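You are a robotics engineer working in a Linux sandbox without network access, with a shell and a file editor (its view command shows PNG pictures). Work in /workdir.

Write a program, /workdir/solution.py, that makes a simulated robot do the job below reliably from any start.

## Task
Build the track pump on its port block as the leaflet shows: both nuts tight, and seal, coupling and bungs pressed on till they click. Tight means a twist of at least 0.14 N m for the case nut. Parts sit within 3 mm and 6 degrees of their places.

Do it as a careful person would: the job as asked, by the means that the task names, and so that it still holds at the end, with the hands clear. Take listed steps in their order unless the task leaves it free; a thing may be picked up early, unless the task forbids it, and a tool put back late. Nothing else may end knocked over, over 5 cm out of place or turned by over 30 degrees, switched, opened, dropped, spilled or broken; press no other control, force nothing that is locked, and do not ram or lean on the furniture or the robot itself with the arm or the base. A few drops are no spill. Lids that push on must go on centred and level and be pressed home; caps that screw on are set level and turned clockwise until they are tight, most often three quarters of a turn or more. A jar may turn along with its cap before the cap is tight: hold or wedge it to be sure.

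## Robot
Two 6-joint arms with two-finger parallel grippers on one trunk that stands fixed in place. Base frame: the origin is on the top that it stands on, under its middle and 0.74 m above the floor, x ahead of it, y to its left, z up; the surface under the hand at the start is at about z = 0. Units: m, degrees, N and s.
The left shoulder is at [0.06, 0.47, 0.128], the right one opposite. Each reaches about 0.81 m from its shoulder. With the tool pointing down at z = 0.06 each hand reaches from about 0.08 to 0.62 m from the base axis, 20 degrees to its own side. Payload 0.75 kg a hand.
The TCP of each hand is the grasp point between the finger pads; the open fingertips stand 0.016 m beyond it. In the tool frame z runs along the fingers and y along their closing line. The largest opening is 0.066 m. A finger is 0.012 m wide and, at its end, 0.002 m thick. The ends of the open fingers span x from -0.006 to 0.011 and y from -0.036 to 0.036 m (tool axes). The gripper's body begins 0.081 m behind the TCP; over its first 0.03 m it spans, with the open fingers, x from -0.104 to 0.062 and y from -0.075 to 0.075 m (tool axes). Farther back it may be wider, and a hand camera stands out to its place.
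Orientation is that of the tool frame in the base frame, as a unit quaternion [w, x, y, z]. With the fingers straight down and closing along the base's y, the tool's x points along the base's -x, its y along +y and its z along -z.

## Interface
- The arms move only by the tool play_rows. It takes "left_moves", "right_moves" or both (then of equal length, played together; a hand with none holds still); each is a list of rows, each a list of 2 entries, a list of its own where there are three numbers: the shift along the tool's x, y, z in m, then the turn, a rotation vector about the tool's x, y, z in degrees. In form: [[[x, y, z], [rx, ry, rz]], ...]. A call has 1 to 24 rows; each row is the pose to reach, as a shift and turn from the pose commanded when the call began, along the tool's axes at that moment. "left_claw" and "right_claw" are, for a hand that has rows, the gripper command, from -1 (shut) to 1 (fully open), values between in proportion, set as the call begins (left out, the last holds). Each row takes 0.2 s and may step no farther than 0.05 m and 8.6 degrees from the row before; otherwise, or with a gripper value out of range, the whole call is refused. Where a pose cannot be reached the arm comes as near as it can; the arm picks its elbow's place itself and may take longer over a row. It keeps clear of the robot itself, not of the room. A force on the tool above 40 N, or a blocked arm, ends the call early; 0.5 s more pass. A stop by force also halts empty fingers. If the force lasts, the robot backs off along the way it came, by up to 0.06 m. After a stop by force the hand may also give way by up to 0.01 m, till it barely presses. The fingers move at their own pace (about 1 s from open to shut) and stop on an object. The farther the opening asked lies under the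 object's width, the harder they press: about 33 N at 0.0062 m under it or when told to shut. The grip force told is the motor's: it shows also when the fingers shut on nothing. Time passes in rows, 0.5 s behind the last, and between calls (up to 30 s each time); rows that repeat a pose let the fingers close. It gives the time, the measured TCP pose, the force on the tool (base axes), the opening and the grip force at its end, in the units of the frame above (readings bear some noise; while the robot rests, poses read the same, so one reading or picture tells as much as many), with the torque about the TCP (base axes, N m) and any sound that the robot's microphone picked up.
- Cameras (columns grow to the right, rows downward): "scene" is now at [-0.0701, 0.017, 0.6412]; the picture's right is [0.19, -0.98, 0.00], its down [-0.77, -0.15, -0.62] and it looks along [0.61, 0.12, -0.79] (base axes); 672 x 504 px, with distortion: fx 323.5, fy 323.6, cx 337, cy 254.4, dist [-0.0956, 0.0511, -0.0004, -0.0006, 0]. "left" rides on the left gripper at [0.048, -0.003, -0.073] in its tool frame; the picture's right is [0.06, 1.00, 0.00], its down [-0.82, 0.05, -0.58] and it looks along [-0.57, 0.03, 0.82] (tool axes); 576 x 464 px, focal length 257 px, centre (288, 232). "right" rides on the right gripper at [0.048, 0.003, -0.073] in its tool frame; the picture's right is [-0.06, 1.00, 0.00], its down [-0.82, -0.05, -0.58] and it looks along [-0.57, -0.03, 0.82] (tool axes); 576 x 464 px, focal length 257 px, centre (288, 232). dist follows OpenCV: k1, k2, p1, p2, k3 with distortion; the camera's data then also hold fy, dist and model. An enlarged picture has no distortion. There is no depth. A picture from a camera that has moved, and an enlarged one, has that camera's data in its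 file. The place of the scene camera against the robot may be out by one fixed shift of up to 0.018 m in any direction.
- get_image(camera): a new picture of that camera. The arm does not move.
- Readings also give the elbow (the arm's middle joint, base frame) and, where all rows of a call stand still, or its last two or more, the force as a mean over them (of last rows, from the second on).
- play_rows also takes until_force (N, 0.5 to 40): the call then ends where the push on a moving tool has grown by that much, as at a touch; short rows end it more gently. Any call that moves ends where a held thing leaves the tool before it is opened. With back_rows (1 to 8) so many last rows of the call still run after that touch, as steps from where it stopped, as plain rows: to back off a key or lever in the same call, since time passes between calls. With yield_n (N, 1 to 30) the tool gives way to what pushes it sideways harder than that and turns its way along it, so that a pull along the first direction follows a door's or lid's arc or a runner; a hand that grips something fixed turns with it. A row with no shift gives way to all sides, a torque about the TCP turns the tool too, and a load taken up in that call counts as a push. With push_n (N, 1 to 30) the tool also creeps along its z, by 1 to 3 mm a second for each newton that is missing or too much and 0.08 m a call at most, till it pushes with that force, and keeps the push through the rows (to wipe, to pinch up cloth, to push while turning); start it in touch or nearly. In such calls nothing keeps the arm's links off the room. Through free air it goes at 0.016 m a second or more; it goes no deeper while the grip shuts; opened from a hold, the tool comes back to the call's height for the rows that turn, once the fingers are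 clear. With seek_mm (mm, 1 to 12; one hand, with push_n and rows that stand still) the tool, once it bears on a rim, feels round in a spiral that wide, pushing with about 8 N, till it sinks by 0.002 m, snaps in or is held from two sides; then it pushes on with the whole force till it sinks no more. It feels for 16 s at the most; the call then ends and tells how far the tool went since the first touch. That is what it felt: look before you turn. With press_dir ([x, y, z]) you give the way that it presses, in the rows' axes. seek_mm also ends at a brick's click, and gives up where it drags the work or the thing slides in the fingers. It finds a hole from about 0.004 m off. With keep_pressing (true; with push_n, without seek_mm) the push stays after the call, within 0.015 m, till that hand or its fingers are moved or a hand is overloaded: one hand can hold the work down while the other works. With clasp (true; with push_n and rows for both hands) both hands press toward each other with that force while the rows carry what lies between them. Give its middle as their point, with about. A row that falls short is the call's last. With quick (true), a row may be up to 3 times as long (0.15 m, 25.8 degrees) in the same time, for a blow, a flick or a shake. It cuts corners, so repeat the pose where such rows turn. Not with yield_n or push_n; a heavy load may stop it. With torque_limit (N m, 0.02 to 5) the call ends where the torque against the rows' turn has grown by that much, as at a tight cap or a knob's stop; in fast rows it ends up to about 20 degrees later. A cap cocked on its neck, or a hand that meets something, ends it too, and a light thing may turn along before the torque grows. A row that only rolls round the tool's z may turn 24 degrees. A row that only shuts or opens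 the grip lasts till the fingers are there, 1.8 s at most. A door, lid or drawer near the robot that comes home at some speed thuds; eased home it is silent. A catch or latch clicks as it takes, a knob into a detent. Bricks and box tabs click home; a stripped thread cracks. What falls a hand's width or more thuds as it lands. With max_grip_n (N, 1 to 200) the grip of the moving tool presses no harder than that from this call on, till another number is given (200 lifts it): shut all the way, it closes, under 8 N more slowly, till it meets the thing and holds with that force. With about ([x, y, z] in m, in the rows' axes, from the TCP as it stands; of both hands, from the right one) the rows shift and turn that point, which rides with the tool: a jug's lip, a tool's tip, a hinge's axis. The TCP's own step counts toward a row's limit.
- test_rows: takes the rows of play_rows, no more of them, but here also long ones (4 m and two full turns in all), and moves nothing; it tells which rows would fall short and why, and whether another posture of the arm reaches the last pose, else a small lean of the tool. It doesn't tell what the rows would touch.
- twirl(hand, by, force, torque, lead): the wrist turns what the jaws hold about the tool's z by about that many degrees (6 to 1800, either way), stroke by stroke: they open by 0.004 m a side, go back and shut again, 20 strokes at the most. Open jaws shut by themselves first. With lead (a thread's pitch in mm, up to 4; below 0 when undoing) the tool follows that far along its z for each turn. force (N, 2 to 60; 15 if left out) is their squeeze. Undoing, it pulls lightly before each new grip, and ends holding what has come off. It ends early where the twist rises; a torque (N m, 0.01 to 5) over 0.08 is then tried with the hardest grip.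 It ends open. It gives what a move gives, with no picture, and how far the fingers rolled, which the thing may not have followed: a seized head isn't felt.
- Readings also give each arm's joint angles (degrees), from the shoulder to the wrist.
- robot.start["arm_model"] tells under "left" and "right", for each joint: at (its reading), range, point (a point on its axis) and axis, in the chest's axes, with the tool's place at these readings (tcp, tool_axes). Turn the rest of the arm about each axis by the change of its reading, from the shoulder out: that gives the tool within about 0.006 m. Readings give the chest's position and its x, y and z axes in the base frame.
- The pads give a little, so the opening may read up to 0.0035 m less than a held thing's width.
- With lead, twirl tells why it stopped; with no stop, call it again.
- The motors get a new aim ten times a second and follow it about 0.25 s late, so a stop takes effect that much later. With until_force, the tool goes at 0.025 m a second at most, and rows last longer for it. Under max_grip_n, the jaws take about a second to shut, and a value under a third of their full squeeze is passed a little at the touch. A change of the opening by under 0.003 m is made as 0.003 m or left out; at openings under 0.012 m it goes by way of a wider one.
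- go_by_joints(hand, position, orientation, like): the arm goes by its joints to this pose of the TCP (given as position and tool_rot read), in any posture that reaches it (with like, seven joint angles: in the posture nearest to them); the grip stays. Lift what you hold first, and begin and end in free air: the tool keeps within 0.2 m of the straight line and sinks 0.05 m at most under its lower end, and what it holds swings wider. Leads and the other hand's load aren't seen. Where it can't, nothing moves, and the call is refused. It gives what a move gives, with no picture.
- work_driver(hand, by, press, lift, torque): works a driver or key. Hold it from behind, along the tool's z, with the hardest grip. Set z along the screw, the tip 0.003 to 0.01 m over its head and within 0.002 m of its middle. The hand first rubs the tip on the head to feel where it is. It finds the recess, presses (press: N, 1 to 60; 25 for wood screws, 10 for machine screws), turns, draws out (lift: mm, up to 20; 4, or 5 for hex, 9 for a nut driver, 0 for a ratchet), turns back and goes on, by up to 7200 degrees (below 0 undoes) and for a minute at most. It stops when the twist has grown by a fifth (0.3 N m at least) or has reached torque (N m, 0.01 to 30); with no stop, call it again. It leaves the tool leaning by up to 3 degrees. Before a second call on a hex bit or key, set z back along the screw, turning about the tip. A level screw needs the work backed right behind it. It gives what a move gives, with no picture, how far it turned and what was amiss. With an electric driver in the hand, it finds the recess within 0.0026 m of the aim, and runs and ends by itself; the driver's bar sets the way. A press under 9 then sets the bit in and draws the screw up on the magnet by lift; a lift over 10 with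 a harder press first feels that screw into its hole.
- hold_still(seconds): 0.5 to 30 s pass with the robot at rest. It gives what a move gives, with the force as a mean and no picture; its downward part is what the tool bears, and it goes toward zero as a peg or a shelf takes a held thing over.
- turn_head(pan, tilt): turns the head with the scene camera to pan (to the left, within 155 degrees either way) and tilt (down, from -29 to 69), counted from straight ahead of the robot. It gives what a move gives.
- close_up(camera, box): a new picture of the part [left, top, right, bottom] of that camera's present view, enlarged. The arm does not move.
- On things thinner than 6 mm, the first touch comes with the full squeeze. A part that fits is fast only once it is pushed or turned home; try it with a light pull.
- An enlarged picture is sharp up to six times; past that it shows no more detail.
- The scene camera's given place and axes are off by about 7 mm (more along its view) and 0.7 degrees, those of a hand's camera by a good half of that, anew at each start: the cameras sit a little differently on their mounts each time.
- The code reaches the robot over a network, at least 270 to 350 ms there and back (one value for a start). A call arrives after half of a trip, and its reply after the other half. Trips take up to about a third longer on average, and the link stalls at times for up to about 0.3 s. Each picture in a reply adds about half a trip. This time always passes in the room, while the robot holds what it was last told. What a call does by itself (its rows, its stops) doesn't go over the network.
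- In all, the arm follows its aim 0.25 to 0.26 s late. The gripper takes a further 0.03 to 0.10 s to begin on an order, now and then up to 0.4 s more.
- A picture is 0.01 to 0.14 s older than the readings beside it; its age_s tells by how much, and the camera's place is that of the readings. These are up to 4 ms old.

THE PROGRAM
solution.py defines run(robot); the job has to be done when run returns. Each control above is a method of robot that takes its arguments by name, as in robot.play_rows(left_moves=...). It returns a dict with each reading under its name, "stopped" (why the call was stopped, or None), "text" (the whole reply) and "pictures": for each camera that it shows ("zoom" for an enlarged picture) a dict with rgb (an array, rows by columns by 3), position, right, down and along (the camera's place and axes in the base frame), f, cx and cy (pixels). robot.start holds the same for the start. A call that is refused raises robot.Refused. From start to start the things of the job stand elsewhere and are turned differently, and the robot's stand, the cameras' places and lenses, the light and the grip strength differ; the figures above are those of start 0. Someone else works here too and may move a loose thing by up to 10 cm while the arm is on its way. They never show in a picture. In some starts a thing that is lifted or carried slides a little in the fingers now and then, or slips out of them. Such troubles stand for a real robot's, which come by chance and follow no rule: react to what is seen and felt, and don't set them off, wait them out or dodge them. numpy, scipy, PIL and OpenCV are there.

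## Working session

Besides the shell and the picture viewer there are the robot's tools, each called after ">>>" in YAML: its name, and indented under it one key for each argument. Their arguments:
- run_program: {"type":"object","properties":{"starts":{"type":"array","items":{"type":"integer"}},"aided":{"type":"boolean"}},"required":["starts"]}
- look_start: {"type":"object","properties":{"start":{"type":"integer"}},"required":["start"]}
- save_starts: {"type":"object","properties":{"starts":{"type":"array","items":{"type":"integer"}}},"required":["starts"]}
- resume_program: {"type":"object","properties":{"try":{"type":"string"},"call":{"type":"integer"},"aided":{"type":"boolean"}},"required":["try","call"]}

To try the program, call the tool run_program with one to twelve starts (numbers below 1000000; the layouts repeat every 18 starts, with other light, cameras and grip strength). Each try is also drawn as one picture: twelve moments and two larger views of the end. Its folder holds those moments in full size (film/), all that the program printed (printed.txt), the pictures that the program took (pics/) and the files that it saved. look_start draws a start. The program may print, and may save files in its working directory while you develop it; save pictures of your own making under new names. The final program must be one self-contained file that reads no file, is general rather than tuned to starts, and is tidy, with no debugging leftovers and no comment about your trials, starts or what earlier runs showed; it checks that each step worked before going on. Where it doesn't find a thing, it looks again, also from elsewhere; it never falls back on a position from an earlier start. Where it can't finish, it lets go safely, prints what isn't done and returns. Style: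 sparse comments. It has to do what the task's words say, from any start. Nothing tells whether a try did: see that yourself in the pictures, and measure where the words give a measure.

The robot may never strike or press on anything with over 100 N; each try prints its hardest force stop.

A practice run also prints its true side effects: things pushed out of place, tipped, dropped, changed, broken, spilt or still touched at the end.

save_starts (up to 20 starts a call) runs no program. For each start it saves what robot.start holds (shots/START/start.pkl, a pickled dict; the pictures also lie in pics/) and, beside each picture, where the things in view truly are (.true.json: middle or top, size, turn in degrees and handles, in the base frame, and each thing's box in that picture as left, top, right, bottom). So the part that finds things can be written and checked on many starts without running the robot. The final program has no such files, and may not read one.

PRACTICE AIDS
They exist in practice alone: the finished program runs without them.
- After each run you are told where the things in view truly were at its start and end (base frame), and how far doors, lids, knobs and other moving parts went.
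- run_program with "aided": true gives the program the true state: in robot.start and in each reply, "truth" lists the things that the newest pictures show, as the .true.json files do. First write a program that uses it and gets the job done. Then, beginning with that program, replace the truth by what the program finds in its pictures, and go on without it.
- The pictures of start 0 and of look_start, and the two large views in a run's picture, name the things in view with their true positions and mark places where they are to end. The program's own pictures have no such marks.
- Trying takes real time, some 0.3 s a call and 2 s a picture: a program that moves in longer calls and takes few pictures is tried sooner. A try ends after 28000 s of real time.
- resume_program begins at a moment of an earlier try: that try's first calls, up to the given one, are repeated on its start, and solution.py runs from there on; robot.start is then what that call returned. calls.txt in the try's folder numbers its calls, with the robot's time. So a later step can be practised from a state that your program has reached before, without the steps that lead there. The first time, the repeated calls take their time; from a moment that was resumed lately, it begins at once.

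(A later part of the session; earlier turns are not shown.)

```bash
cd /workdir && cat src/j_workplace.py
```

```text
# ---------------------------------------------------------------- the workplace

PARTS = [CASE, BARREL, PLATE, SHAFT, BEARING, COUPLING, BUNG, BUNG, SEAL] + [PISTON] * 7 + [NUT] * 2
# Views of the block for calibration: lean, sway, roll, distance.
BLOCK_VIEWS = [(10, 0, 0, 290), (25, 15, -50, 290), (15, -15, -100, 290), (30, 0, -140, 300), (45, -10, -20, 380),
               (20, 15, 60, 280), (25, -15, 110, 290), (10, 0, 150, 280), (5, 10, 20, 250)]
# Views of the table from a hand: the turn toward the other arm, and the distance from the shoulder.
TABLE_VIEWS = [(45, 420), (15, 420), (75, 420), (60, 230), (0, 230)]


class Workplace:
    """What is known about the table, and the handling of things on it."""

    def __init__(self, robot):
        self.robot, self.scene = robot, Camera(robot, "scene")
        self.sounds = []
        self.arms = [Arm(robot, side, self.sounds) for side in SIDES]
        self.fixed = [Thing(POST, pose())] + [Thing(ARM_FOOT, pose(SHOULDER[side] * [1, 1, 0])) for side in SIDES]
        self.loose, self.doubted, self.wanted = [], [], collections.Counter(PARTS)
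        self.block, self.scene_pose, self.hold, self.entered = None, None, None, None

    def obstacles(self, *left_out):
        return [thing for thing in self.fixed + self.loose + [self.entered] if thing and thing not in left_out]

    def travel(self, arm, tool):
        """The joints' friction can pass for a force and stop the arm, which then goes on more slowly."""
        hold = self.hold if self.hold and self.hold.arm is arm else None
        for pace in (30, 15, 8):
            load, gently = hold and Thing(hold.shape, hold.grip), arm.load > 3 or pace < 30
            arrived = arm.follow(route(arm, arm.joints_for(tool), self.obstacles(), arm.opening, load, gently), pace)
            if hold:
                hold.check()
            if arrived:
                return
        raise Trouble("the %s arm is stopped on its way" % arm.side)

    def rest_pose(self, arm):
        return pose(SHOULDER[arm.side] + [290, 0, 150], DOWN)

    def park(self, *arms):
        for arm in arms:
            if norm(arm.miss(self.rest_pose(arm), np.zeros(3))) > 40:
                self.travel(arm, self.rest_pose(arm))

    def approach(self, arm, tool, opening):
        """Brings an empty hand to a pose, once the other one is out of its way."""
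        self.park(*[other for other in self.arms if other is not arm])
        if abs(arm.opening - opening) > 3:
            arm.set_opening(opening, 2)
        self.travel(arm, tool)

    def prepare(self):
        for arm in self.arms:
            arm.take_up(arm.joints_for(self.rest_pose(arm)))
        self.robot.turn_head(pan=0, tilt=58)
        views = self.find_block()
        finder = Finder(views, TABLE, self.fixed)
        for stance in FIXTURES:
            self.fixed += finder.fixture(stance)
        self.take_stock(finder)
        for arm in self.arms:
            self.calibrate(arm)
            self.feel_fingertips(arm)
        self.search_from_hands()

    def find_block(self):
        """Finds the block, which then tells where the scene camera truly is."""
        for _ in range(3):
            views = self.scene.tiles(self.scene.whole().pose, TABLE, 4)
            finder = Finder(views, TABLE, self.fixed)
            fits = [sight_block(finder.view, T, 3) for _, T in finder.candidates(BLOCK_STANCE, 3)]
            fit = max(fits, key=lambda fit: fit.support, default=None)
            if fit and fit.support > 0.5:
                self.block = Thing(BLOCK, pose(fit.pose[:3, 3] * [1, 1, 0], rot_z(bearing(fit.pose[:3, 0]))))
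                self.fixed.append(self.block)
                self.scene_pose = self.block.pose @ inverse(fit.pose) @ views[0].pose
                for view in views:
                    view.pose = self.scene_pose
                return views
        raise Trouble("the port block is not in sight")

    def missing(self):
        return self.wanted - collections.Counter(part.shape for part in self.loose + [self.entered] if part)

    def take_stock(self, finder):
        for shape, count in self.missing().items():
            self.loose += finder.parts(shape, count, self.doubted)
        for part in self.loose:
            if part.shape is SHAFT and tilt_of(part.pose) < 10 and all(thing.shape is not SHAFT_STAND for thing in self.fixed):
                self.fixed.append(Thing(SHAFT_STAND, pose(part.place * [1, 1, 0])))

    def search_from_hands(self):
        for (turn, distance), arm in itertools.product(TABLE_VIEWS, self.arms):
            if not self.missing():
                break
            azimuth = -turn * np.sign(SHOULDER[arm.side][1])
            tool = pose(SHOULDER[arm.side] + rot_z(azimuth) @ [distance, 0, 130], hand_turn(azimuth, 0))
            self.approach(arm, tool, FULL_OPENING)
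            middle = (SHOULDER[arm.side] + rot_z(azimuth) @ [distance + 110, 0, 0])[:2, None]
            area = middle + [-300, 300]
            self.take_stock(Finder(arm.scan(area), area, self.obstacles()))

    def survey(self):
        """Finds the loose parts anew."""
        self.park(*self.arms)
        views = self.scene.tiles(self.scene_pose, TABLE, 4)
        for view in views:
            view.pose = self.scene_pose
        self.loose = []
        self.take_stock(Finder(views, TABLE, self.obstacles()))
        self.search_from_hands()

    def calibrate(self, arm):
        middle = apply(self.block.pose, UP * BLOCK_TOP)
        azimuth = bearing(middle - SHOULDER[arm.side])
        for lean, sway, roll, distance in BLOCK_VIEWS:
            for more in range(0, 35, 5):
                R = rot_z(azimuth) @ rot_y(-lean - more) @ rot([sway, 0, 0]) @ rot_z(roll) @ DOWN
                tool = pose(middle - R @ (np.array([-0.25, 0, 0.968]) * distance + arm.calibration.mount[:3, 3]), R)
                if posture_cost(arm, tool, 5) < 10 and clearance(hand_points(tool, FULL_OPENING), self.obstacles(), 30) > 28:
                    self.approach(arm, tool, FULL_OPENING)
                    view = arm.look()
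                    fit = sight_block(view, self.block.pose, 8 if len(arm.calibration.sightings) < 2 else 2.5)
                    if fit.support > 0.6 and fit.count > 150:
                        arm.calibration.add(view, fit, self.block.pose)
                    break
        if len(arm.calibration.sightings) < 4:
            raise Trouble("the %s hand's camera did not find the block" % arm.side)

    def touching_pose(self, arms, spots, opening, rise):
        """The arm and the most upright free pose for the fingertips to touch one of the spots, along its x."""
        options = []
        for arm, spot, lean in itertools.product(arms, spots, (0, 3, 6, 10, 15, 20, 25, 30, 40)):
            tool = spot @ pose(R=hand_turn(0, lean))
            tool = tool @ pose(-lowest_tip(tool))
            cost = posture_cost(arm, tool, rise) + lean / 2
            if cost < np.inf:
                joints = arm.calibration.joints(tool)
                sideways = abs(arm.motion(joints, lowest_tip(tool))[2, 3])
                options.append((cost + 12 * sideways + np.abs(joints - arm.joints).max() / 40, arm, tool))
        best, best_cost, obstacles = None, 80, self.obstacles(self.entered)
        for cost, arm, tool in sorted(options, key=lambda option: option[0]):
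            if cost < best_cost:
                cost += crowding(arm, raised(tool, 8), opening, obstacles)
                best, best_cost = ((arm, tool), cost) if cost < best_cost else (best, best_cost)
        if best is None:
            raise Trouble("no hand has room there")
        return best

    def feel_fingertips(self, arm):
        """Touches the block once, to learn how far the fingertips reach beyond the camera."""
        spots = [self.block.pose @ pose([-56, 0, BLOCK_TOP], rot_z(turn)) for turn in range(0, 360, 15)]
        _, tool = self.touching_pose([arm], spots, 12, 30)
        self.approach(arm, raised(tool, 12), 12)
        arm.press(raised(tool, -2), FINGERTIP, 3)
        arm.calibration.add_touch(arm.joints, lowest_tip(arm.tool), BLOCK_TOP)
        arm.slide(raised(tool, 15))

    def locate(self, arm, thing, doubt, turn_doubt=12, height_doubt=0.0):
        """Fits a thing whose pose is roughly known in a close picture from the hand."""
        corners = np.vstack([thing.corners + UP * way * height_doubt for way in (1, -1)])
        view = arm.look(corners, 6 + doubt * 1.5)
        view.blockers += [other for other in self.obstacles(thing, self.entered) if norm(other.place - thing.place) < 200
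                          and other.corners[:, 2].max() > corners[:, 2].min() + 1]
        view.blockers += [self.hold.thing] if self.hold else []
        frame, free = pose(thing.top), thing.shape.period > 0 or tilt_of(thing.pose) > 45
        starts = [twisted(thing.pose, frame, np.r_[0, 0, turn, 0, 0, rise])
                  for turn in span(turn_doubt * free, 3) for rise in span(height_doubt, 2)]
        found, _ = search(view, thing.shape, starts, frame, grid([0], [0], [0], span(doubt, 0.7), span(doubt, 0.7), [0]), 0.7)
        frame = pose(Thing(thing.shape, found).top)
        return Fit(view, thing.shape, found, frame, [0.2, 0.2, 10 if free else 0.01, 5, 5, 1.5], 1.2 * view.pixels_per_mm(frame[:3, 3]))

    def pick(self, plan):
        part, arm = plan.part, plan.arm
        _, depth, weight = GRIPS[part.shape]
        self.approach(arm, arm.above(part.pose @ plan.grip, depth + 28), plan.opening)
        fit = self.locate(arm, part, 10)
        if fit.support < 0.4:
            self.doubted.append(part)
            raise Trouble("the %s is not where it was" % part.shape.name)
        part.pose = fit.pose
        tool = part.pose @ plan.grip
        arm.settle(raised(tool, max(depth + 3, 8)), FINGERTIP, 1.3, 2)
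        arm.slide(tool, FINGERTIP, 5)
        arm.lower(tool, FINGERTIP, 0)
        arm.set_opening(0, 6)
        self.hold = Hold(arm, part)
        self.loose.remove(part)
        self.hold.check()
        arm.load = weight
        arm.slide(arm.above(arm.tool, 45 if part.shape is SHAFT else 25))
        self.hold.check()
        self.hold.look()

    def release(self):
        arm, (width, depth, _) = self.hold.arm, GRIPS[self.hold.shape]
        tool, arm.load, self.hold = arm.tool, 0, None
        arm.ease_off()
        arm.set_opening(min(width + 7, FULL_OPENING), 4)
        arm.slide(arm.above(tool, depth + 24))

    def set_down(self, goal):
        hold = self.hold
        self.travel(hold.arm, hold.tool_for(raised(goal, 25)))
        hold.look()
        hold.settle(raised(goal, 6))
        hold.lower(raised(goal, -1.5), 0)
        self.loose.append(Thing(hold.shape, goal))
        self.release()

    def free_places(self, part, arms):
        """Places on the table with room all round, the handiest for the arms first."""
        places = grid(range(150, 480, 25), range(-330, 340, 25), [0])
        obstacles = self.obstacles(part)

        def cost(place):
            room = clearance(place + grid([0], [0], [3, 20]), obstacles, 120.0) - part.shape.radius
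            distances = [norm((place - SHOULDER[arm.side])[:2]) for arm in arms]
            return 3 * max(0, 70 - room) + sum(max(0, far - 480, 330 - far) for far in distances) + norm(place - part.place) / 20

        return [pose(place) for place in sorted(places, key=cost)]

    def plan_relay(self, parts, taker):
        """The best plan to stand one of the parts up at a place where the taker reaches it well."""
        best = Plan(np.inf)
        for arm in self.arms:
            for goal, part in itertools.product(self.free_places(parts[0], {arm, taker})[:2], parts):
                best = plan_grasp(part, goal, 25, [arm], LEANS + (-50, 60, -60, 70), self.obstacles(part), best=best)
        return best
```

```bash
cd /workdir && cat src/k_pump.py src/z_run.py
```

```text
# ---------------------------------------------------------------- building the pump

# Heights of a part's foot: at home, at its lowest in the fingers, at the first touch.
# Most force: to try the entry, while it is held, on its top. Last, the opening of the fingertips that press on its top.
Seating = collections.namedtuple("Seating", "home held entry probe push most opening")
SEATINGS = {
    PLATE: Seating(30, 34.5, 36.8, 0, 0, 8, 40),
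    BARREL: Seating(36, 36, 36.8, 0, 0, 8, 50),
    PISTON: Seating(44, 58, 78, 12, 16, 32, 0),
    SHAFT: Seating(14, 14, 78, 4, 16, 16, 0),
    BEARING: Seating(86, 86, 157, 4, 12, 12, 36),
    CASE: Seating(30, 30, 157, 0, 12, 12, 34),
    NUT: Seating(111, 118, 118.7, 0, 0, 0, 21),
    SEAL: Seating(126, 131, 157, 4, 12, 32, 21),
    COUPLING: Seating(141, 145, 157, 8, 8, 32, 17),
    BUNG: Seating(19, 23, 28, 8, 8, 32, 12),
}
KEYED, CLICKING = (CASE, COUPLING), (SEAL, COUPLING, BUNG)
# A leaning hand gives way sideways when it pushes hard, and gets little hold on a flat nut.
MOST_LEAN = {PISTON: 15, NUT: 15}
# Shifts and turns to try where a part does not go in.
NUDGES = [(0, 0, 0), (0, 0, 0), (1.5, 0, 2), (-1.5, 0, -2), (0, 1.5, -2), (0, -1.5, 2), (0, 0, 4), (0, 0, -4),
          (2, 2, 0), (-2, -2, 0), (-2, 2, 0), (2, -2, 0)]
TIGHT, TURN_PER_MM = 0.25, 288


def pressing_spots(part):
    """The coupling is pressed on the corners of two jaws, which lie level with its axis."""
    if part.shape is COUPLING:
        return [part.pose @ pose(jaw @ [-1.5, 0, COUPLING.height], jaw @ rot_z(180)) for jaw in JAWS]
    return [pose(part.top, rot_z(turn)) for turn in range(0, 360, 15)]


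class Pump(Workplace):
    def __init__(self, robot):
        super().__init__(robot)
        self.built = {}

    def steps(self):
        """The leaflet's steps: the part, and its place in the frame of the thing that it goes by."""
        yield PLATE, self.block, pose()
        yield BARREL, self.block, pose()
        for bore in BORES:
            yield PISTON, self.built[BARREL], pose(bore)
        yield SHAFT, self.built[BARREL], pose()
        yield BEARING, self.built[BARREL], pose()
        yield CASE, self.block, pose(R=rot_z(90))
        for stud in STUDS:
            yield NUT, self.built[CASE], pose(rot_z(90) @ stud)
        yield SEAL, self.built[CASE], pose()
        yield COUPLING, self.block, pose(R=rot_z(-90))
        for port in PORTS:
            yield BUNG, self.block, pose(port)

    def build(self):
        self.prepare()
        for shape, base, place in self.steps():
            self.fit(shape, base, place)

    def fit(self, shape, base, place):
        """Carries out a step; after any trouble it looks where things are, and goes on from there."""
        arm = None
        self.sounds.clear()
        for attempts_left in range(5, -1, -1):
            try:
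                return self.finish(arm or self.bring(shape, base, place))
            except Trouble:
                if not attempts_left:
                    raise
            self.let_go()
            seat, least_support = base.pose @ place, 0.25 if self.entered else 0.5
            arm = (self.entered or self.missing()[shape]) and self.look_at_seat(shape, seat, least_support)
            if not arm:
                self.survey()
                arm = self.missing()[shape] and self.look_at_seat(shape, seat, 0.3)
            if not arm and self.missing()[shape] == self.wanted[shape]:
                raise Trouble("the %s is not in sight" % shape.name)

    def look_at_seat(self, shape, seat, least_support):
        """Looks whether a part is on its way in, anywhere between its entry and its home; returns the arm that saw it."""
        seating = SEATINGS[shape]
        way = seating.entry - seating.home
        self.entered = Thing(shape, at_height(seat, seating.entry))
        arm, tool = self.touching_pose(self.arms, pressing_spots(self.entered), 40, 25)
        self.approach(arm, raised(tool, 25), 40)
        seen = self.locate(arm, Thing(shape, at_height(seat, seating.home + way / 2)), 2.5, 30, way / 2 + 1)
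        self.entered = Thing(shape, at_height(seat, seen.pose[2, 3])) if seen.support > least_support else None
        return self.entered and arm

    def fetch(self, shape, goal):
        """Picks up a part in a grasp that suits the goal, if need be by way of a handier place; returns the goal."""
        arms = sorted(self.arms, key=lambda arm: norm(goal[:3, 3] - SHOULDER[arm.side]))
        leans = [lean for lean in LEANS if abs(lean) <= MOST_LEAN.get(shape, 90)]
        if shape is NUT:
            arms = [arm for arm in arms if self.screwing_lean(arm, goal[:3, 3]) <= self.screwing_lean(arms[0], goal[:3, 3])]

        def plan(part, origin, best=Plan(np.inf)):
            if tilt_of(part.pose) > 45:
                return best
            rise = SEATINGS[shape].entry + 22 - goal[2, 3]
            return plan_grasp(part, goal, rise, arms, leans, self.obstacles(origin), shape in KEYED, best)

        for relays_left in (2, 1, 0):
            parts = [part for part in self.loose if part.shape is shape]
            if not parts:
                raise Trouble("the %s is not in sight" % shape.name)
            best = functools.reduce(lambda best, part: plan(part, part, best), parts, Plan(np.inf))
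            relay = self.plan_relay(parts, arms[0]) if best.cost > 10 and relays_left and shape is not SHAFT else Plan(np.inf)
            if relay.cost > 60 or relay.cost + plan(Thing(shape, relay.goal), relay.part).cost + 3 > best.cost:
                break
            self.pick(relay)
            self.set_down(relay.goal)
        if best.cost > 70:
            raise Trouble("no grasp suits the %s" % shape.name)
        self.pick(best)
        return best.goal

    def bring(self, shape, base, place):
        """Takes a part to its place, as far as the fingers can hold it; returns the arm."""
        seating = SEATINGS[shape]
        goal = home = self.fetch(shape, at_height(base.pose @ place, seating.held))
        hold = self.hold
        self.travel(hold.arm, hold.tool_for(at_height(goal, seating.entry + 22)))
        hold.look()
        seen = self.locate(hold.arm, base, 2)
        if seen.support > 0.45 and seen.count > 20 and norm(seen.pose[:2, 3] - base.place[:2]) < 3.5:
            goal = at_height(pose(apply(seen.pose @ inverse(base.pose), goal[:3, 3]), goal[:3, :3]), seating.held)
            if shape is PISTON:
                base.pose = pose(base.place, rot_z(bearing(seen.pose[:3, 0])))
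                home = pose(apply(base.pose, place[:3, 3]))
        self.insert(goal)
        self.entered = Thing(shape, at_height(home, seating.held))
        if shape is not NUT:
            self.release()
        return hold.arm

    def insert(self, goal):
        hold, seating = self.hold, SEATINGS[self.hold.shape]
        height, enough = seating.entry, seating.entry - 9 if hold.shape is PISTON else seating.held + 2.5
        for x, y, turn in NUDGES:
            aim = goal @ pose([x, y, 0], rot_z(turn * (hold.shape in KEYED)))
            hold.settle(at_height(aim, height + 3))
            if seating.entry - seating.held < 5:
                hold.arm.press(hold.tool_for(raised(aim, -2)), hold.grip[:3, 3], 0 if hold.shape is NUT else 2)
                return
            if hold.lower(at_height(aim, min(seating.entry, height + 3) - 5.5), seating.probe) < 2.2 or height < seating.entry - 3:
                if seating.held + hold.lower(aim, seating.push) < enough:
                    return
            height = min(hold.thing.place[2], seating.entry)
            hold.arm.ease_off()
            hold.look()
        raise Trouble("the %s does not go in" % hold.shape.name)

    def finish(self, arm):
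        shape, seating = self.entered.shape, SEATINGS[self.entered.shape]
        part = Thing(shape, at_height(self.entered.pose, seating.home))
        if shape is NUT:
            arm = self.screw(arm, part.place)
        elif self.entered.place[2] > seating.home + 2 or shape in CLICKING + (PISTON,):
            arm = self.press_home(part)
        if shape is PISTON:
            self.built[BARREL].shape = FILLED_BARREL[8 - self.wanted[PISTON]]
        else:
            seen = self.locate(arm, part, 3, 12 if shape in KEYED else 30)
            if seen.support < 0.3 or norm(seen.pose[:2, 3] - part.place[:2]) > 3:
                raise Trouble("the %s does not sit in its place" % shape.name)
            if shape is BARREL:
                part.pose = pose(part.place, rot_z(bearing(seen.pose[:3, 0])))
            self.built[shape] = part
            self.fixed.append(part)
        self.entered = None
        self.wanted[shape] -= 1

    def press_home(self, part):
        """Presses on a part's top with the fingertips, and feels or hears whether it is home; returns the arm."""
        seating, clicking = SEATINGS[part.shape], part.shape in CLICKING
        way = min(seating.entry, self.entered.place[2] + 20) + 3 - seating.home
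        arm, tool = self.touching_pose(self.arms, pressing_spots(part), seating.opening, way + 10)
        tip = lowest_tip(tool)
        self.approach(arm, raised(tool, way + 10), seating.opening)
        for _ in range(3):
            arm.settle(raised(tool, way), tip, 1.0)
            arm.lower(tool, tip, seating.most, clicking and not arm.clicked)
            if not clicking and arm.miss(tool, tip)[2] < 2:
                arm.press(raised(tool, -2), tip, min(arm.push + 6, seating.most))
            left = arm.miss(tool, tip)[2]
            arm.ease_off()
            arm.slide(arm.above(tool, way + 10))
            if left < -5:
                self.entered = None
                raise Trouble("the %s is not in its place" % part.shape.name)
            if left < (1.5 if not clicking else 3 if arm.clicked else 0 if arm.push > 24 else -5):
                return arm
        raise Trouble("the %s is not home" % part.shape.name)

    def screwing_pose(self, arm, spot, lean, roll=0.0):
        """The fingertips' middle is at the spot, and the last joint at the given roll."""
        tool = pose(spot, hand_turn(bearing(spot - SHOULDER[arm.side]), lean)) @ pose(-UP * 16)
        joints = arm.calibration.joints(tool)
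        return tool if joints is None else tool @ pose(R=rot_z(roll - joints[5]))

    def screwing_lean(self, arm, spot):
        for lean in range(30):
            joints = arm.calibration.joints(raised(self.screwing_pose(arm, spot, lean), 8))
            if joint_margin(joints) > 7:
                return lean
        return 30

    def grip_nut(self, arm, spot, roll, seated):
        """Takes the nut on its stud; too wide a grip has caught the flange, too narrow a one the bare stud."""
        lean = self.screwing_lean(arm, spot)
        for _ in range(4):
            tool = self.screwing_pose(arm, spot, lean, roll)
            arm.settle(tool, UP * 16, 0.9)
            if seated:
                arm.press(raised(tool, -1), UP * 16, 1)
            arm.set_opening(0, 4)
            if 10 < arm.opening < 15.5:
                return
            spot, seated = spot + UP * (1.5 if arm.opening > 10 else -2), False
            arm.set_opening(SEATINGS[NUT].opening)
        arm.slide(arm.above(arm.tool, 20))
        raise Trouble("the nut is not on its stud")

    def stroke(self, arm, free, step):
        """Turns the gripped nut, in steps beyond the turn that is known to be free; a tight nut may prise the fingers open."""
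        spot, narrowest = apply(arm.tool, UP * 16), arm.opening
        for _ in range(25):
            start, narrowest = arm.joints[5], min(narrowest, arm.opening)
            if start > 152 or arm.opening < 10 or norm(apply(arm.tool, UP * 16) - spot) > 7:
                break
            if free > 0:
                through = arm.roll(min(24 + free, 160 - start), torque_limit=0.2)
                free = through * (free - arm.joints[5] + start)
            else:
                arm.roll(min(step if arm.twist < 0.09 else 9, 160 - start))
            if arm.twist > TIGHT or arm.twist > TIGHT - 0.05 and arm.opening > narrowest + 0.6:
                return True
        return False

    def screw(self, arm, home):
        """Turns the nut down till two grips in a row find it tight; returns the arm."""
        seating, turned, tight_grips = SEATINGS[NUT], 0.0, 0
        gripped = self.hold and not self.hold.lost and angle_between(self.hold.grip[:3, 2], -UP) < 3
        if not self.hold:
            arm = min(self.arms, key=lambda arm: norm(home - SHOULDER[arm.side]))
            turned = np.clip(seating.entry + 1.5 - self.entered.place[2], 0, 7) * TURN_PER_MM
            tool = self.screwing_pose(arm, home, self.screwing_lean(arm, home) + 3, 155)
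            self.approach(arm, arm.above(tool, 20), seating.opening)
        self.hold = None
        while tight_grips < 2 and turned < 12.5 * TURN_PER_MM:
            if not gripped:
                arm.set_opening(seating.opening)
                if norm((apply(arm.tool, UP * 16) - home)[:2]) > 4.5:
                    arm.slide(raised(self.screwing_pose(arm, home, self.screwing_lean(arm, home), arm.joints[5]), 12))
                arm.roll(-60 * min((arm.joints[5] + 160) // 60, 2 if tight_grips else 5))
                height = max(5 - turned / TURN_PER_MM, 0)
                self.grip_nut(arm, home + UP * height, arm.joints[5], height == 0)
            gripped, start = False, arm.joints[5]
            tight_grips = tight_grips + 1 if self.stroke(arm, 6 * TURN_PER_MM - turned, 12 if tight_grips else 24) else 0
            turned += max(arm.joints[5] - start, 20)
        arm.set_opening(seating.opening)
        arm.slide(raised(self.screwing_pose(arm, home, self.screwing_lean(arm, home) + 4, arm.joints[5]), 20))
        if tight_grips < 2:
            raise Trouble("the nut does not come tight")
        return arm

    def let_go(self):
        """Sets down what is held, and lifts the hand clear."""
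        hold = self.hold
        if hold and not hold.lost:
            try:
                if norm(hold.thing.place[:2] - self.block.place[:2]) < 80:
                    hold.arm.slide(hold.arm.above(hold.arm.tool, max(SEATINGS[hold.shape].entry + 15 - hold.thing.place[2], 0)))
                part = hold.thing
                spot = self.free_places(part, [hold.arm])[0][:3, 3]
                turn = bearing(spot - SHOULDER[hold.arm.side]) - bearing(part.place - SHOULDER[hold.arm.side])
                self.set_down(pose(spot, rot_z(turn) @ rot_onto(part.pose[:3, 2], UP) @ part.pose[:3, :3]))
            except Trouble:
                if self.hold and not hold.lost:
                    hold.arm.lower(raised(hold.arm.tool, -hold.thing.corners[:, 2].min()), hold.grip[:3, 3], 0)
        if self.hold:
            self.release()


def run(robot):
    pump = Pump(robot)
    try:
        pump.build()
    except (Trouble, robot.Refused) as trouble:
        print("Stopped:", trouble)
        print("Not done:", ", ".join("%d x %s" % (count, shape.name) for shape, count in pump.wanted.items() if count))
    try:
        pump.let_go()
        pump.park(*pump.arms)
    except (Trouble, robot.Refused) as trouble:
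        print("The hands are not clear:", trouble)
```

```bash
cd /workdir && cat src/h_finding.py src/c_shapes.py
```

```text
# ---------------------------------------------------------------- finding things

TABLE = np.array([[-70.0, 800.0], [-700.0, 700.0]])
LEAST_MERIT = 0.12

# Colours against the mat's: least and most brightness, redness, blueness, tolerance.
MAT = (-9, 9, 0, 0, 0.10)
PALE = (-0.05, 9, 0.19, 0.16, 0.12)
DARK = (-9, -0.1, 0.18, 0.19, 0.12)
STEEL = (-9, -0.1, 0.13, 0.08, 0.09)
BLUE = (-9, 0.2, 0.06, 0.23, 0.08)
BRASS = (-9, 9, 0.30, -0.48, 0.26)
BROWN = (-9, 9, 0.66, -0.03, 0.2)
RED = (-9, 9, 1.25, 0.14, 0.5)
WOOD = (-9, 9, 0.37, -0.07, 0.11)


def plan_view(views, area, scale=1.3):
    """Joins pictures from one place into one that looks straight down, with so many pixels to a millimetre."""
    eye, size = views[0].eye, np.int32((area[:, 1] - area[:, 0]) * scale)
    cy, cx = (area[:, 1] - eye[:2]) * scale
    lens = np.array([[0, -1, -(cx - 0.5) / eye[2] / scale], [-1, 0, -(cy - 0.5) / eye[2] / scale], [0, 0, -1 / eye[2] / scale]])
    rgb = np.zeros((*size, 3), np.uint8)
    for view in views:
        rays = view.pose[:3, :3] @ [[1, 0, -view.centre[0]], [0, 1, -view.centre[1]], [0, 0, view.focal]]
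        cv2.warpPerspective(view.rgb, lens @ rays, rgb.shape[1::-1], rgb, borderMode=cv2.BORDER_TRANSPARENT)
    return View(dict(rgb=rgb, f=eye[2] * scale, cx=cx, cy=cy, position=eye / 1000, right=[0, -1, 0], down=[-1, 0, 0], along=-UP))


def tones(image):
    """Brightness, redness and blueness against those of the mat."""
    r, g, b = np.moveaxis(np.log(image + 10), -1, 0)
    tone = np.stack([np.log(image.max(-1) + 10), r - g, b - g], axis=-1)
    some = tone[::4, ::4][image[::4, ::4].any(-1)]
    greyness = some[:, 1:].max(1)
    mat = np.median(some[greyness <= np.percentile(greyness, 20)], axis=0)
    return tone - np.median(some[np.abs(some - mat)[:, 1:].max(1) < 0.09], axis=0)


def likeness(tone, colour):
    least, most, red, blue, tolerance = colour
    near = np.clip(1.5 - np.hypot(tone[..., 1] - red, tone[..., 2] - blue) / tolerance, 0, 1)
    return near * np.clip(np.minimum(tone[..., 0] - least, most - tone[..., 0]) * 5 + 0.5, 0, 1)


def patch(x, y, z):
    return grid(np.arange(x[0], x[1] + 0.1, 1.5), np.arange(y[0], y[1] + 0.1, 1.5), [z])


def ring(inner, outer, z):
    points = grid(span(outer, 0.7), span(outer, 0.7), [z])
    radius = np.hypot(points[:, 0], points[:, 1])
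    return points[(radius >= inner) & (radius <= outer)]


def both_sides(points):
    return np.vstack([points, points * [-1, -1, 1]])


def around(places, radius):
    return np.vstack([ring(0, radius, 0) + place for place in places])


class Stance:
    """A way for a shape to rest; it is known by level patches that have or lack a colour."""

    def __init__(self, shape, has, lacks, turns=(0,), cell=1.0, rest=np.eye(4)):
        self.shape, self.turns, self.cell, self.rest = shape, turns, cell, rest
        self.marks = [(colour, points, True) for colour, points in has] + [(colour, points, False) for colour, points in lacks]


def lying(shape, middle):
    """The pose of a round part on its side, with its top toward x and the given height over the origin."""
    return pose([-middle, 0, shape.radius], rot_y(90))


BLOCK_STANCE = Stance(BLOCK, [(BLUE, np.vstack([patch((-68, -36), (-30, 30), 28), both_sides(patch((14, 38), (40, 66), 28))])),
                              (DARK, both_sides(patch((-24, 24), (84, 96), 5)))],
                      [(BLUE, np.vstack([patch((54, 70), (-66, 66), 28), patch((-112, -96), (-66, 66), 28)]))], range(0, 360, 4), 3)
FIXTURES = [
    Stance(LEAFLET, [(PALE, patch((0, 6), (-195, 195), 5)), (MAT, patch((-14, -7), (-195, 195), 0))],
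           [(PALE, np.vstack([patch((0, 12), y, 5) for y in ((-235, -215), (215, 235))]))], range(0, 360, 2), 4),
    Stance(RACK, [(PALE, patch((-41, 41), (-85, 85), 22)), (PALE, both_sides(patch((-38, 38), (90, 100), 5)))],
           [(PALE, both_sides(patch((47, 56), (-100, 100), 11))), (PALE, both_sides(patch((-40, 40), (106, 114), 3)))], range(0, 180, 3), 2),
    Stance(SPANNER, [(WOOD, both_sides(patch((10, 24), (-54, 54), 5)))],
           [(WOOD, both_sides(patch((30, 38), (-54, 54), 3))), (WOOD, patch((-3, 3), (-70, 70), 20))], range(0, 180, 6), 2),
    Stance(PLATE_REST, [(WOOD, np.vstack([both_sides(patch((25, 35), (-28, 28), 5))]))],
           [(WOOD, both_sides(patch((-35, 35), (34, 42), 3))), (MAT, patch((-35, 35), (-28, 28), 5))], range(0, 180, 10), 2),
]
STANCES = [
    Stance(CASE, [(PALE, ring(16, 20, 101)), (PALE, both_sides(patch((36, 47), (-13, 13), 81))), (PALE, both_sides(patch((60, 64), (-5, 5), 81)))],
           [(PALE, around([[54, 0, 81], [-54, 0, 81], [0, 0, 95]], 3))], range(0, 180, 4), 2),
    Stance(BARREL, [(PALE, np.vstack([ring(9, 12, 42), ring(26, 27.5, 42)]))],
           [(PALE, around(BORES + UP * 42, 4)), (PALE, ring(0, 5, 42))], range(0, 51, 6), 1.5),
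    Stance(PLATE, [(BRASS, ring(23, 27, 22)), (BRASS, ring(10, 15, 22))], [(BRASS, ring(33, 37, 20))], rest=pose(UP * 16)),
    Stance(PLATE, [(BRASS, ring(23, 27, 6)), (BRASS, ring(10, 15, 6))], [(BRASS, ring(33, 37, 4)), (WOOD, ring(34, 38, 0))]),
    Stance(SHAFT, [(PALE, ring(0, 4, 148)), (STEEL, ring(0, 4, 105)), (STEEL, ring(0, 4, 75)), (PALE, ring(12, 18, 40))], [],
           rest=pose(UP * 5)),
    Stance(BEARING, [(DARK, ring(11, 26, 12))], [(DARK, ring(33, 37, 6))], cell=1.5),
    Stance(COUPLING, [(DARK, ring(0, 15, 20)), (DARK, ring(0, 13, 3))], [(DARK, ring(26, 30, 14))], cell=1.5),
    Stance(BUNG, [(RED, ring(0, 10, 24))], [(RED, ring(17, 20, 20))]),
    Stance(SEAL, [(BROWN, ring(9, 14, 11))], [(BROWN, ring(19, 22, 8))]),
    Stance(PISTON, [(BRASS, ring(0, 4, 42))], [(BRASS, ring(10, 12, 39))]),
    Stance(PISTON, [(BRASS, patch((-2, 2), (-4, 4), 9))], [(BRASS, ring(10, 12, 7)), (MAT, patch((-34, -7), (-3, 3), 10))],
           range(0, 360, 10), rest=lying(PISTON, 38)),
    Stance(NUT, [(PALE, ring(4.8, 6.3, 6))], [(PALE, ring(0, 2.5, 6)), (PALE, ring(10.5, 12.5, 4))]),
]


class Finder:
    """Finds things on the table in pictures from one place."""

    def __init__(self, views, area, known):
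        self.area, self.view = area, plan_view(views, area)
        self.view.blockers = views[0].blockers + list(known)
        self.tone = tones(self.view.image)
        self.likeness = functools.cache(lambda colour: likeness(self.tone, colour).astype(np.float32))

    def candidates(self, stance, count):
        """Free places at which the stance's colours match best, with their scores."""
        xs, ys = [np.arange(low, high, stance.cell) for low, high in self.area]
        places = np.stack([*np.meshgrid(xs, ys, indexing="ij"), np.zeros((len(xs), len(ys)))], axis=-1)
        layers = [sample(cv2.GaussianBlur(self.likeness(colour), (0, 0), 0.5 * stance.cell),
                         self.view.project(places + UP * points[0, 2])) for colour, points, _ in stance.marks]
        best, best_turn = np.zeros((2, len(xs), len(ys)), np.float32)
        for turn in stance.turns:
            score = 1.0
            for layer, (_, points, has) in zip(layers, stance.marks):
                cells = np.round((points @ rot_z(turn).T)[:, :2] / stance.cell).astype(int)
                reach = np.abs(cells).max(0)
                kernel = np.zeros(2 * reach + 1, np.float32)
                np.add.at(kernel, tuple((cells + reach).T), 1 / len(cells))
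                share = cv2.filter2D(layer, -1, kernel, borderType=cv2.BORDER_CONSTANT)
                score = score * (share if has else 1 - share)
            best, best_turn = np.maximum(best, score), np.where(score > best, turn, best_turn)
        found = []
        for _ in range(count + 40):
            cell = np.unravel_index(best.argmax(), best.shape)
            if best[cell] < 0.08 or len(found) == count:
                break
            T = pose(places[cell], rot_z(best_turn[cell]))
            in_sight = self.view.shows(apply(T, stance.marks[0][1][::7] + UP * 3)).mean() > 0.4
            if in_sight and self.is_free(Thing(stance.shape, T @ stance.rest)):
                found.append((float(best[cell]), T @ stance.rest))
            cv2.circle(best, (int(cell[1]), int(cell[0])), int(max(stance.shape.radius * 0.8, 9) / stance.cell), 0, -1)
        return found

    def is_free(self, thing):
        """Whether it takes neither the room of a known thing nor, in the picture, the top of one of its kind."""
        skin = apply(thing.pose, thing.shape.skin[::2])
        upper = skin[skin[:, 2] >= skin[:, 2].mean()]
        tops = [self.view.project(other.top) for other in self.view.blockers if other.shape is thing.shape]
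        apart = 1.5 * thing.shape.radius * self.view.pixels_per_mm(thing.top)
        return clearance(upper, self.view.blockers, 5) > -3 and all(norm(top - self.view.project(thing.top)) > apart for top in tops)

    def examine(self, stance, T):
        """How well the edges match near this pose, and where."""
        shape = stance.shape
        frame = pose(apply(T @ inverse(stance.rest), stance.marks[0][1].mean(0)))
        half = shape.period / 2 if len(stance.turns) == 1 else stance.turns.step
        starts = [twisted(T, frame, np.r_[0, 0, turn, 0, 0, 0]) for turn in span(half, min(half / 3, 8) or 1)]
        found, score = search(self.view, shape, starts, frame, grid([0], [0], [0], span(4, 0.8), span(4, 0.8), [0]), 0.8)
        fit = Fit(self.view, shape, found, frame, [0.1, 0.1, 5 if half else 0.01, 3, 3, 0.1], 2.0)
        return score * fit.support, fit.pose

    def fixture(self, stance):
        found = [Thing(stance.shape, T) for _, T in self.candidates(stance, 1)]
        self.view.blockers += found
        return found

    def parts(self, shape, count, doubted):
        """The best finds; those that a closer look has not borne out come last."""
        options = []
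        for stance in STANCES:
            if stance.shape is shape:
                for colour_match, T in self.candidates(stance, count + 4):
                    edge_match, T = self.examine(stance, T)
                    thing = Thing(shape, T)
                    doubts = sum(norm(other.top - thing.top) < 10 for other in doubted if other.shape is shape)
                    options.append((doubts, colour_match * edge_match, thing))
        found = []
        for _, merit, thing in sorted(options, key=lambda option: (option[0], -option[1])):
            if merit > LEAST_MERIT and len(found) < count and self.is_free(thing):
                found.append(thing)
                self.view.blockers.append(thing)
        return found


# ---------------------------------------------------------------- the parts and fixtures

BLOCK_TOP, RING_TOP, STUD_TOP = 28.0, 36.8, 118.0
STUDS = [np.array([0.0, way * 53.9, 0.0]) for way in (1, -1)]
PORTS = [np.array([-55.9, way * 44.0, BLOCK_TOP]) for way in (1, -1)]


def block_edges(eye):
    top = outline(np.array([[-75.8, -72, BLOCK_TOP], [46, -72, BLOCK_TOP], [46, 72, BLOCK_TOP], [-75.8, 72, BLOCK_TOP]]), ANY)
    base = np.array([[-50.2, -100.2, 0], [50.2, -100.2, 0], [50.2, 100.2, 0], [-50.2, 100.2, 0]])
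    edges = [far_side(top, eye), far_side(outline(base + UP * 5, LIGHTER), eye), near_side(outline(base, LIGHTER), eye),
             circle(7.8, BLOCK_TOP, LIGHTER), circle(32.1, RING_TOP, DARKER), circle(29.4, RING_TOP, LIGHTER)]
    edges += [circle(8.2, BLOCK_TOP, LIGHTER, x, y) for x, y, _ in PORTS]
    edges += [near_side(circle(8.1, 7.4, DARKER, x, y), eye) for x, y in grid((-36, 36), (-88, 88))]
    for x, y, _ in STUDS:
        edges += [flanks(eye, 4.08, STUD_TOP - 13, STUD_TOP - 3, DARKER, x, y),
                  far_side(circle(3.3, STUD_TOP, DARKER, x, y), eye)]
    return np.vstack(edges)


BLOCK = Shape("port block", [box((-75.8, 46), (-72, 72), (0, BLOCK_TOP)), box((-50.2, 50.2), (-100.2, 100.2), (0, 5))]
              + [drum(4.08, 0, STUD_TOP, x, y) for x, y, _ in STUDS], block_edges, 360)

BORES = spokes(7) * 19.3
JAWS = [rot_z(turn) for turn in (0, 120, 240)]
SQUARE = np.array([[-1.0, -1, 0], [1, -1, 0], [1, 1, 0], [-1, 1, 0]])
FLANGE_TOP = 81.0


def plate_edges(eye):
    return np.vstack([circle(16.8, 6, DARKER), circle(21.75, 6, LIGHTER), far_side(circle(28.7, 5.7, OFF_BRASS), eye),
                      near_side(circle(7.9, 5, LIGHTER), eye)])


def barrel_edges(eye, filled=0):
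    edges = [circle(28.5, 42, DARKER), circle(7.85, 41.3, LIGHTER)]
    edges += [circle(6.2, 41.3, LIGHTER, x, y) for x, y, _ in BORES[filled:]]
    for x, y, _ in BORES[:filled]:
        edges += [circle(4.5, 50, DARKER, x, y), far_side(circle(6, 48.5, OFF_BRASS, x, y), eye)]
    return np.vstack(edges)


def piston_edges(eye):
    return np.vstack([circle(4.5, 42, DARKER), far_side(circle(6, 40.5, OFF_BRASS), eye), flanks(eye, 6, 34.5, 40, OFF_BRASS),
                      near_side(circle(6, 40.5, DARKER), eye), near_side(circle(6, 34, OFF_BRASS), eye),
                      flanks(eye, 6, 3, 32, ANY), near_side(circle(6, 1.5, ANY), eye)])


def shaft_edges(eye):
    return np.vstack([circle(6, 143, ANY), circle(7.5, 141.5, DARKER), flanks(eye, 7.5, 70, 138, ANY),
                      flanks(eye, 7.5, 3, 70, ANY)])


def bearing_edges(eye):
    return np.vstack([far_side(circle(28, 11.5, ANY), eye), near_side(circle(27.5, 12, DARKER), eye),
                      near_side(circle(28, 0.5, ANY), eye), flanks(eye, 28, 0.5, 11.5, ANY),
                      near_side(circle(7.8, 11, LIGHTER), eye), far_side(circle(9, 12, LIGHTER), eye)])


def case_edges(eye):
    edges = [circle(20.6, 101, DARKER), circle(15.1, 99.8, LIGHTER)]
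    for way in (1, -1):
        tip = circle(13, FLANGE_TOP, DARKER, way * 54)
        edges += [circle(4.5, FLANGE_TOP, LIGHTER, way * 54), tip[tip[:, 6] * way > 0.45]]
        for side in (1, -1):
            out = np.array([way * 0.444, side * 0.896, 0])
            edges.append(line(out * 37 + UP * FLANGE_TOP, out * 13 + [way * 54, 0, FLANGE_TOP], out, DARKER))
    return np.vstack(edges)


def nut_edges(eye):
    return np.vstack([outline(spokes(6, 30) * 7.5 + UP * 6, DARKER), circle(4.3, 6, LIGHTER)])


def seal_edges(eye):
    return np.vstack([far_side(circle(15, 10.6, OFF_RED), eye), near_side(circle(14.6, 11, DARKER), eye),
                      near_side(circle(7.6, 10.6, LIGHTER), eye), far_side(circle(8.0, 11, LIGHTER), eye),
                      flanks(eye, 15, 0.5, 10.5, OFF_RED), near_side(circle(15, 0.4, OFF_RED), eye)])


def coupling_edges(eye):
    edges = [far_side(circle(16.9, 19.4, LIGHTER), eye), near_side(circle(16.6, 19.8, DARKER), eye),
             flanks(eye, 16.9, 1, 18, ANY), near_side(circle(16.9, 0, LIGHTER), eye)]
    for jaw in JAWS:
        edges.append(near_side(outline((SQUARE * [3.7, 4.1, 0] + [11.2, 0, 28.7]) @ jaw.T, DARKER), eye))
        edges.append(far_side(outline((SQUARE * [3.9, 4.3, 0] + [11.2, 0, 28.5]) @ jaw.T, ANY), eye))
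    return np.vstack(edges)


def bung_edges(eye):
    return np.vstack([circle(10.7, 24, DARKER), far_side(circle(12, 22.7, OFF_RED), eye), flanks(eye, 12, 12, 22, OFF_RED),
                      near_side(circle(12, 11, OFF_RED), eye)])


PLATE = Shape("valve plate", [drum(29, 0, 6)], plate_edges)
BARREL = Shape("barrel", [drum(29, 0, 42)], barrel_edges, 360 / 7)
FILLED_BARREL = [Shape("barrel", BARREL.solids + [Solid(drum(6, 42, 48.5, x, y).corners, spokes(20) * 4.5 + [x, y, 50])
                                                  for x, y, _ in BORES[:filled]],
                       functools.partial(barrel_edges, filled=filled), 360 / 7) for filled in range(8)]
PISTON = Shape("piston", [Solid(drum(6, 0, 40.5).corners, spokes(20) * 4.5 + UP * 42)], piston_edges)
SHAFT = Shape("shaft", [Solid(drum(7.5, 0, 141.5).corners, spokes(20) * 6 + UP * 143)], shaft_edges)
BEARING = Shape("thrust bearing", [drum(28, 0, 12)], bearing_edges)
CASE = Shape("case", [drum(37, 0, FLANGE_TOP), drum(21, 0, 101), Solid(*[
    drum(radius, 71, FLANGE_TOP, x).corners for radius, x in ((13, -54), (37, 0), (13, 54))])], case_edges, 180)
NUT = Shape("nut", [Solid(spokes(6, 30) * 7.5, spokes(6, 30) * 7.5 + UP * 6)], nut_edges, 60)
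SEAL = Shape("seal", [drum(15, 0, 11)], seal_edges)
COUPLING = Shape("coupling", [drum(17, 0, 20)] + [Solid(box((7.3, 15.1), (-4.3, 4.3), (20, 29)).corners @ jaw.T) for jaw in JAWS],
                 coupling_edges, 120)
BUNG = Shape("bung", [drum(8, 0, 10), Solid(drum(12, 10, 22.7).corners, spokes(20) * 10.7 + UP * 24)], bung_edges)

PLATE_REST = Shape("plate rest", [box((-37, 37), (-30, 30), (0, 5)), box((-37, 37), (-18, 18), (0, 16))])
SHAFT_STAND = Shape("shaft stand", [drum(28, 0, 40), drum(41, 0, 9)])

# The finger's cross-sections: z, then the ranges of x and of y beyond half the opening.
FINGER = [(17.0, (-2.7, 7.3), (0, 1.8)), (-20, (-20, 19.5), (3.3, 23)), (-28, (-25, 22), (4, 25.5)),
          (-38, (-29, 29), (5, 27.5)), (-75, (-21, 24), (8, 27.5))]
PALM = Shape("palm", [box((-25, 25), (-77, 77), (-95, -74)), box((25, 62), (-13, 13), (-94, -68)),
                      box((-120, -40), (-26, 26), (-136, -88)), box((-40, 30), (-32, 32), (-225, -82))])
FINGERS = [Shape("finger", [Solid(*[grid(x, np.array(y) * way, [z]) for z, x, y in sections])
                            for sections in (FINGER[:3], FINGER[2:])]) for way in (1, -1)]


def fingers_at(tool, opening):
    return [Thing(finger, tool @ pose([0, way * opening / 2, 0])) for finger, way in zip(FINGERS, (1, -1))]


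RACK = Shape("rack", [box((-42, 42), (-86, 86), (0, 22)), box((-42, 42), (-105, 105), (0, 8))])
SPANNER = Shape("spanner", [box((-26, 26), (-56, 56), (0, 18)), box((-14, 14), (-90, 90), (0, 24))])
LEAFLET = Shape("leaflet", [Solid(grid((-3, 250), (-215, 215), [0]), grid((175, 250), (-215, 215), [330]))])
```

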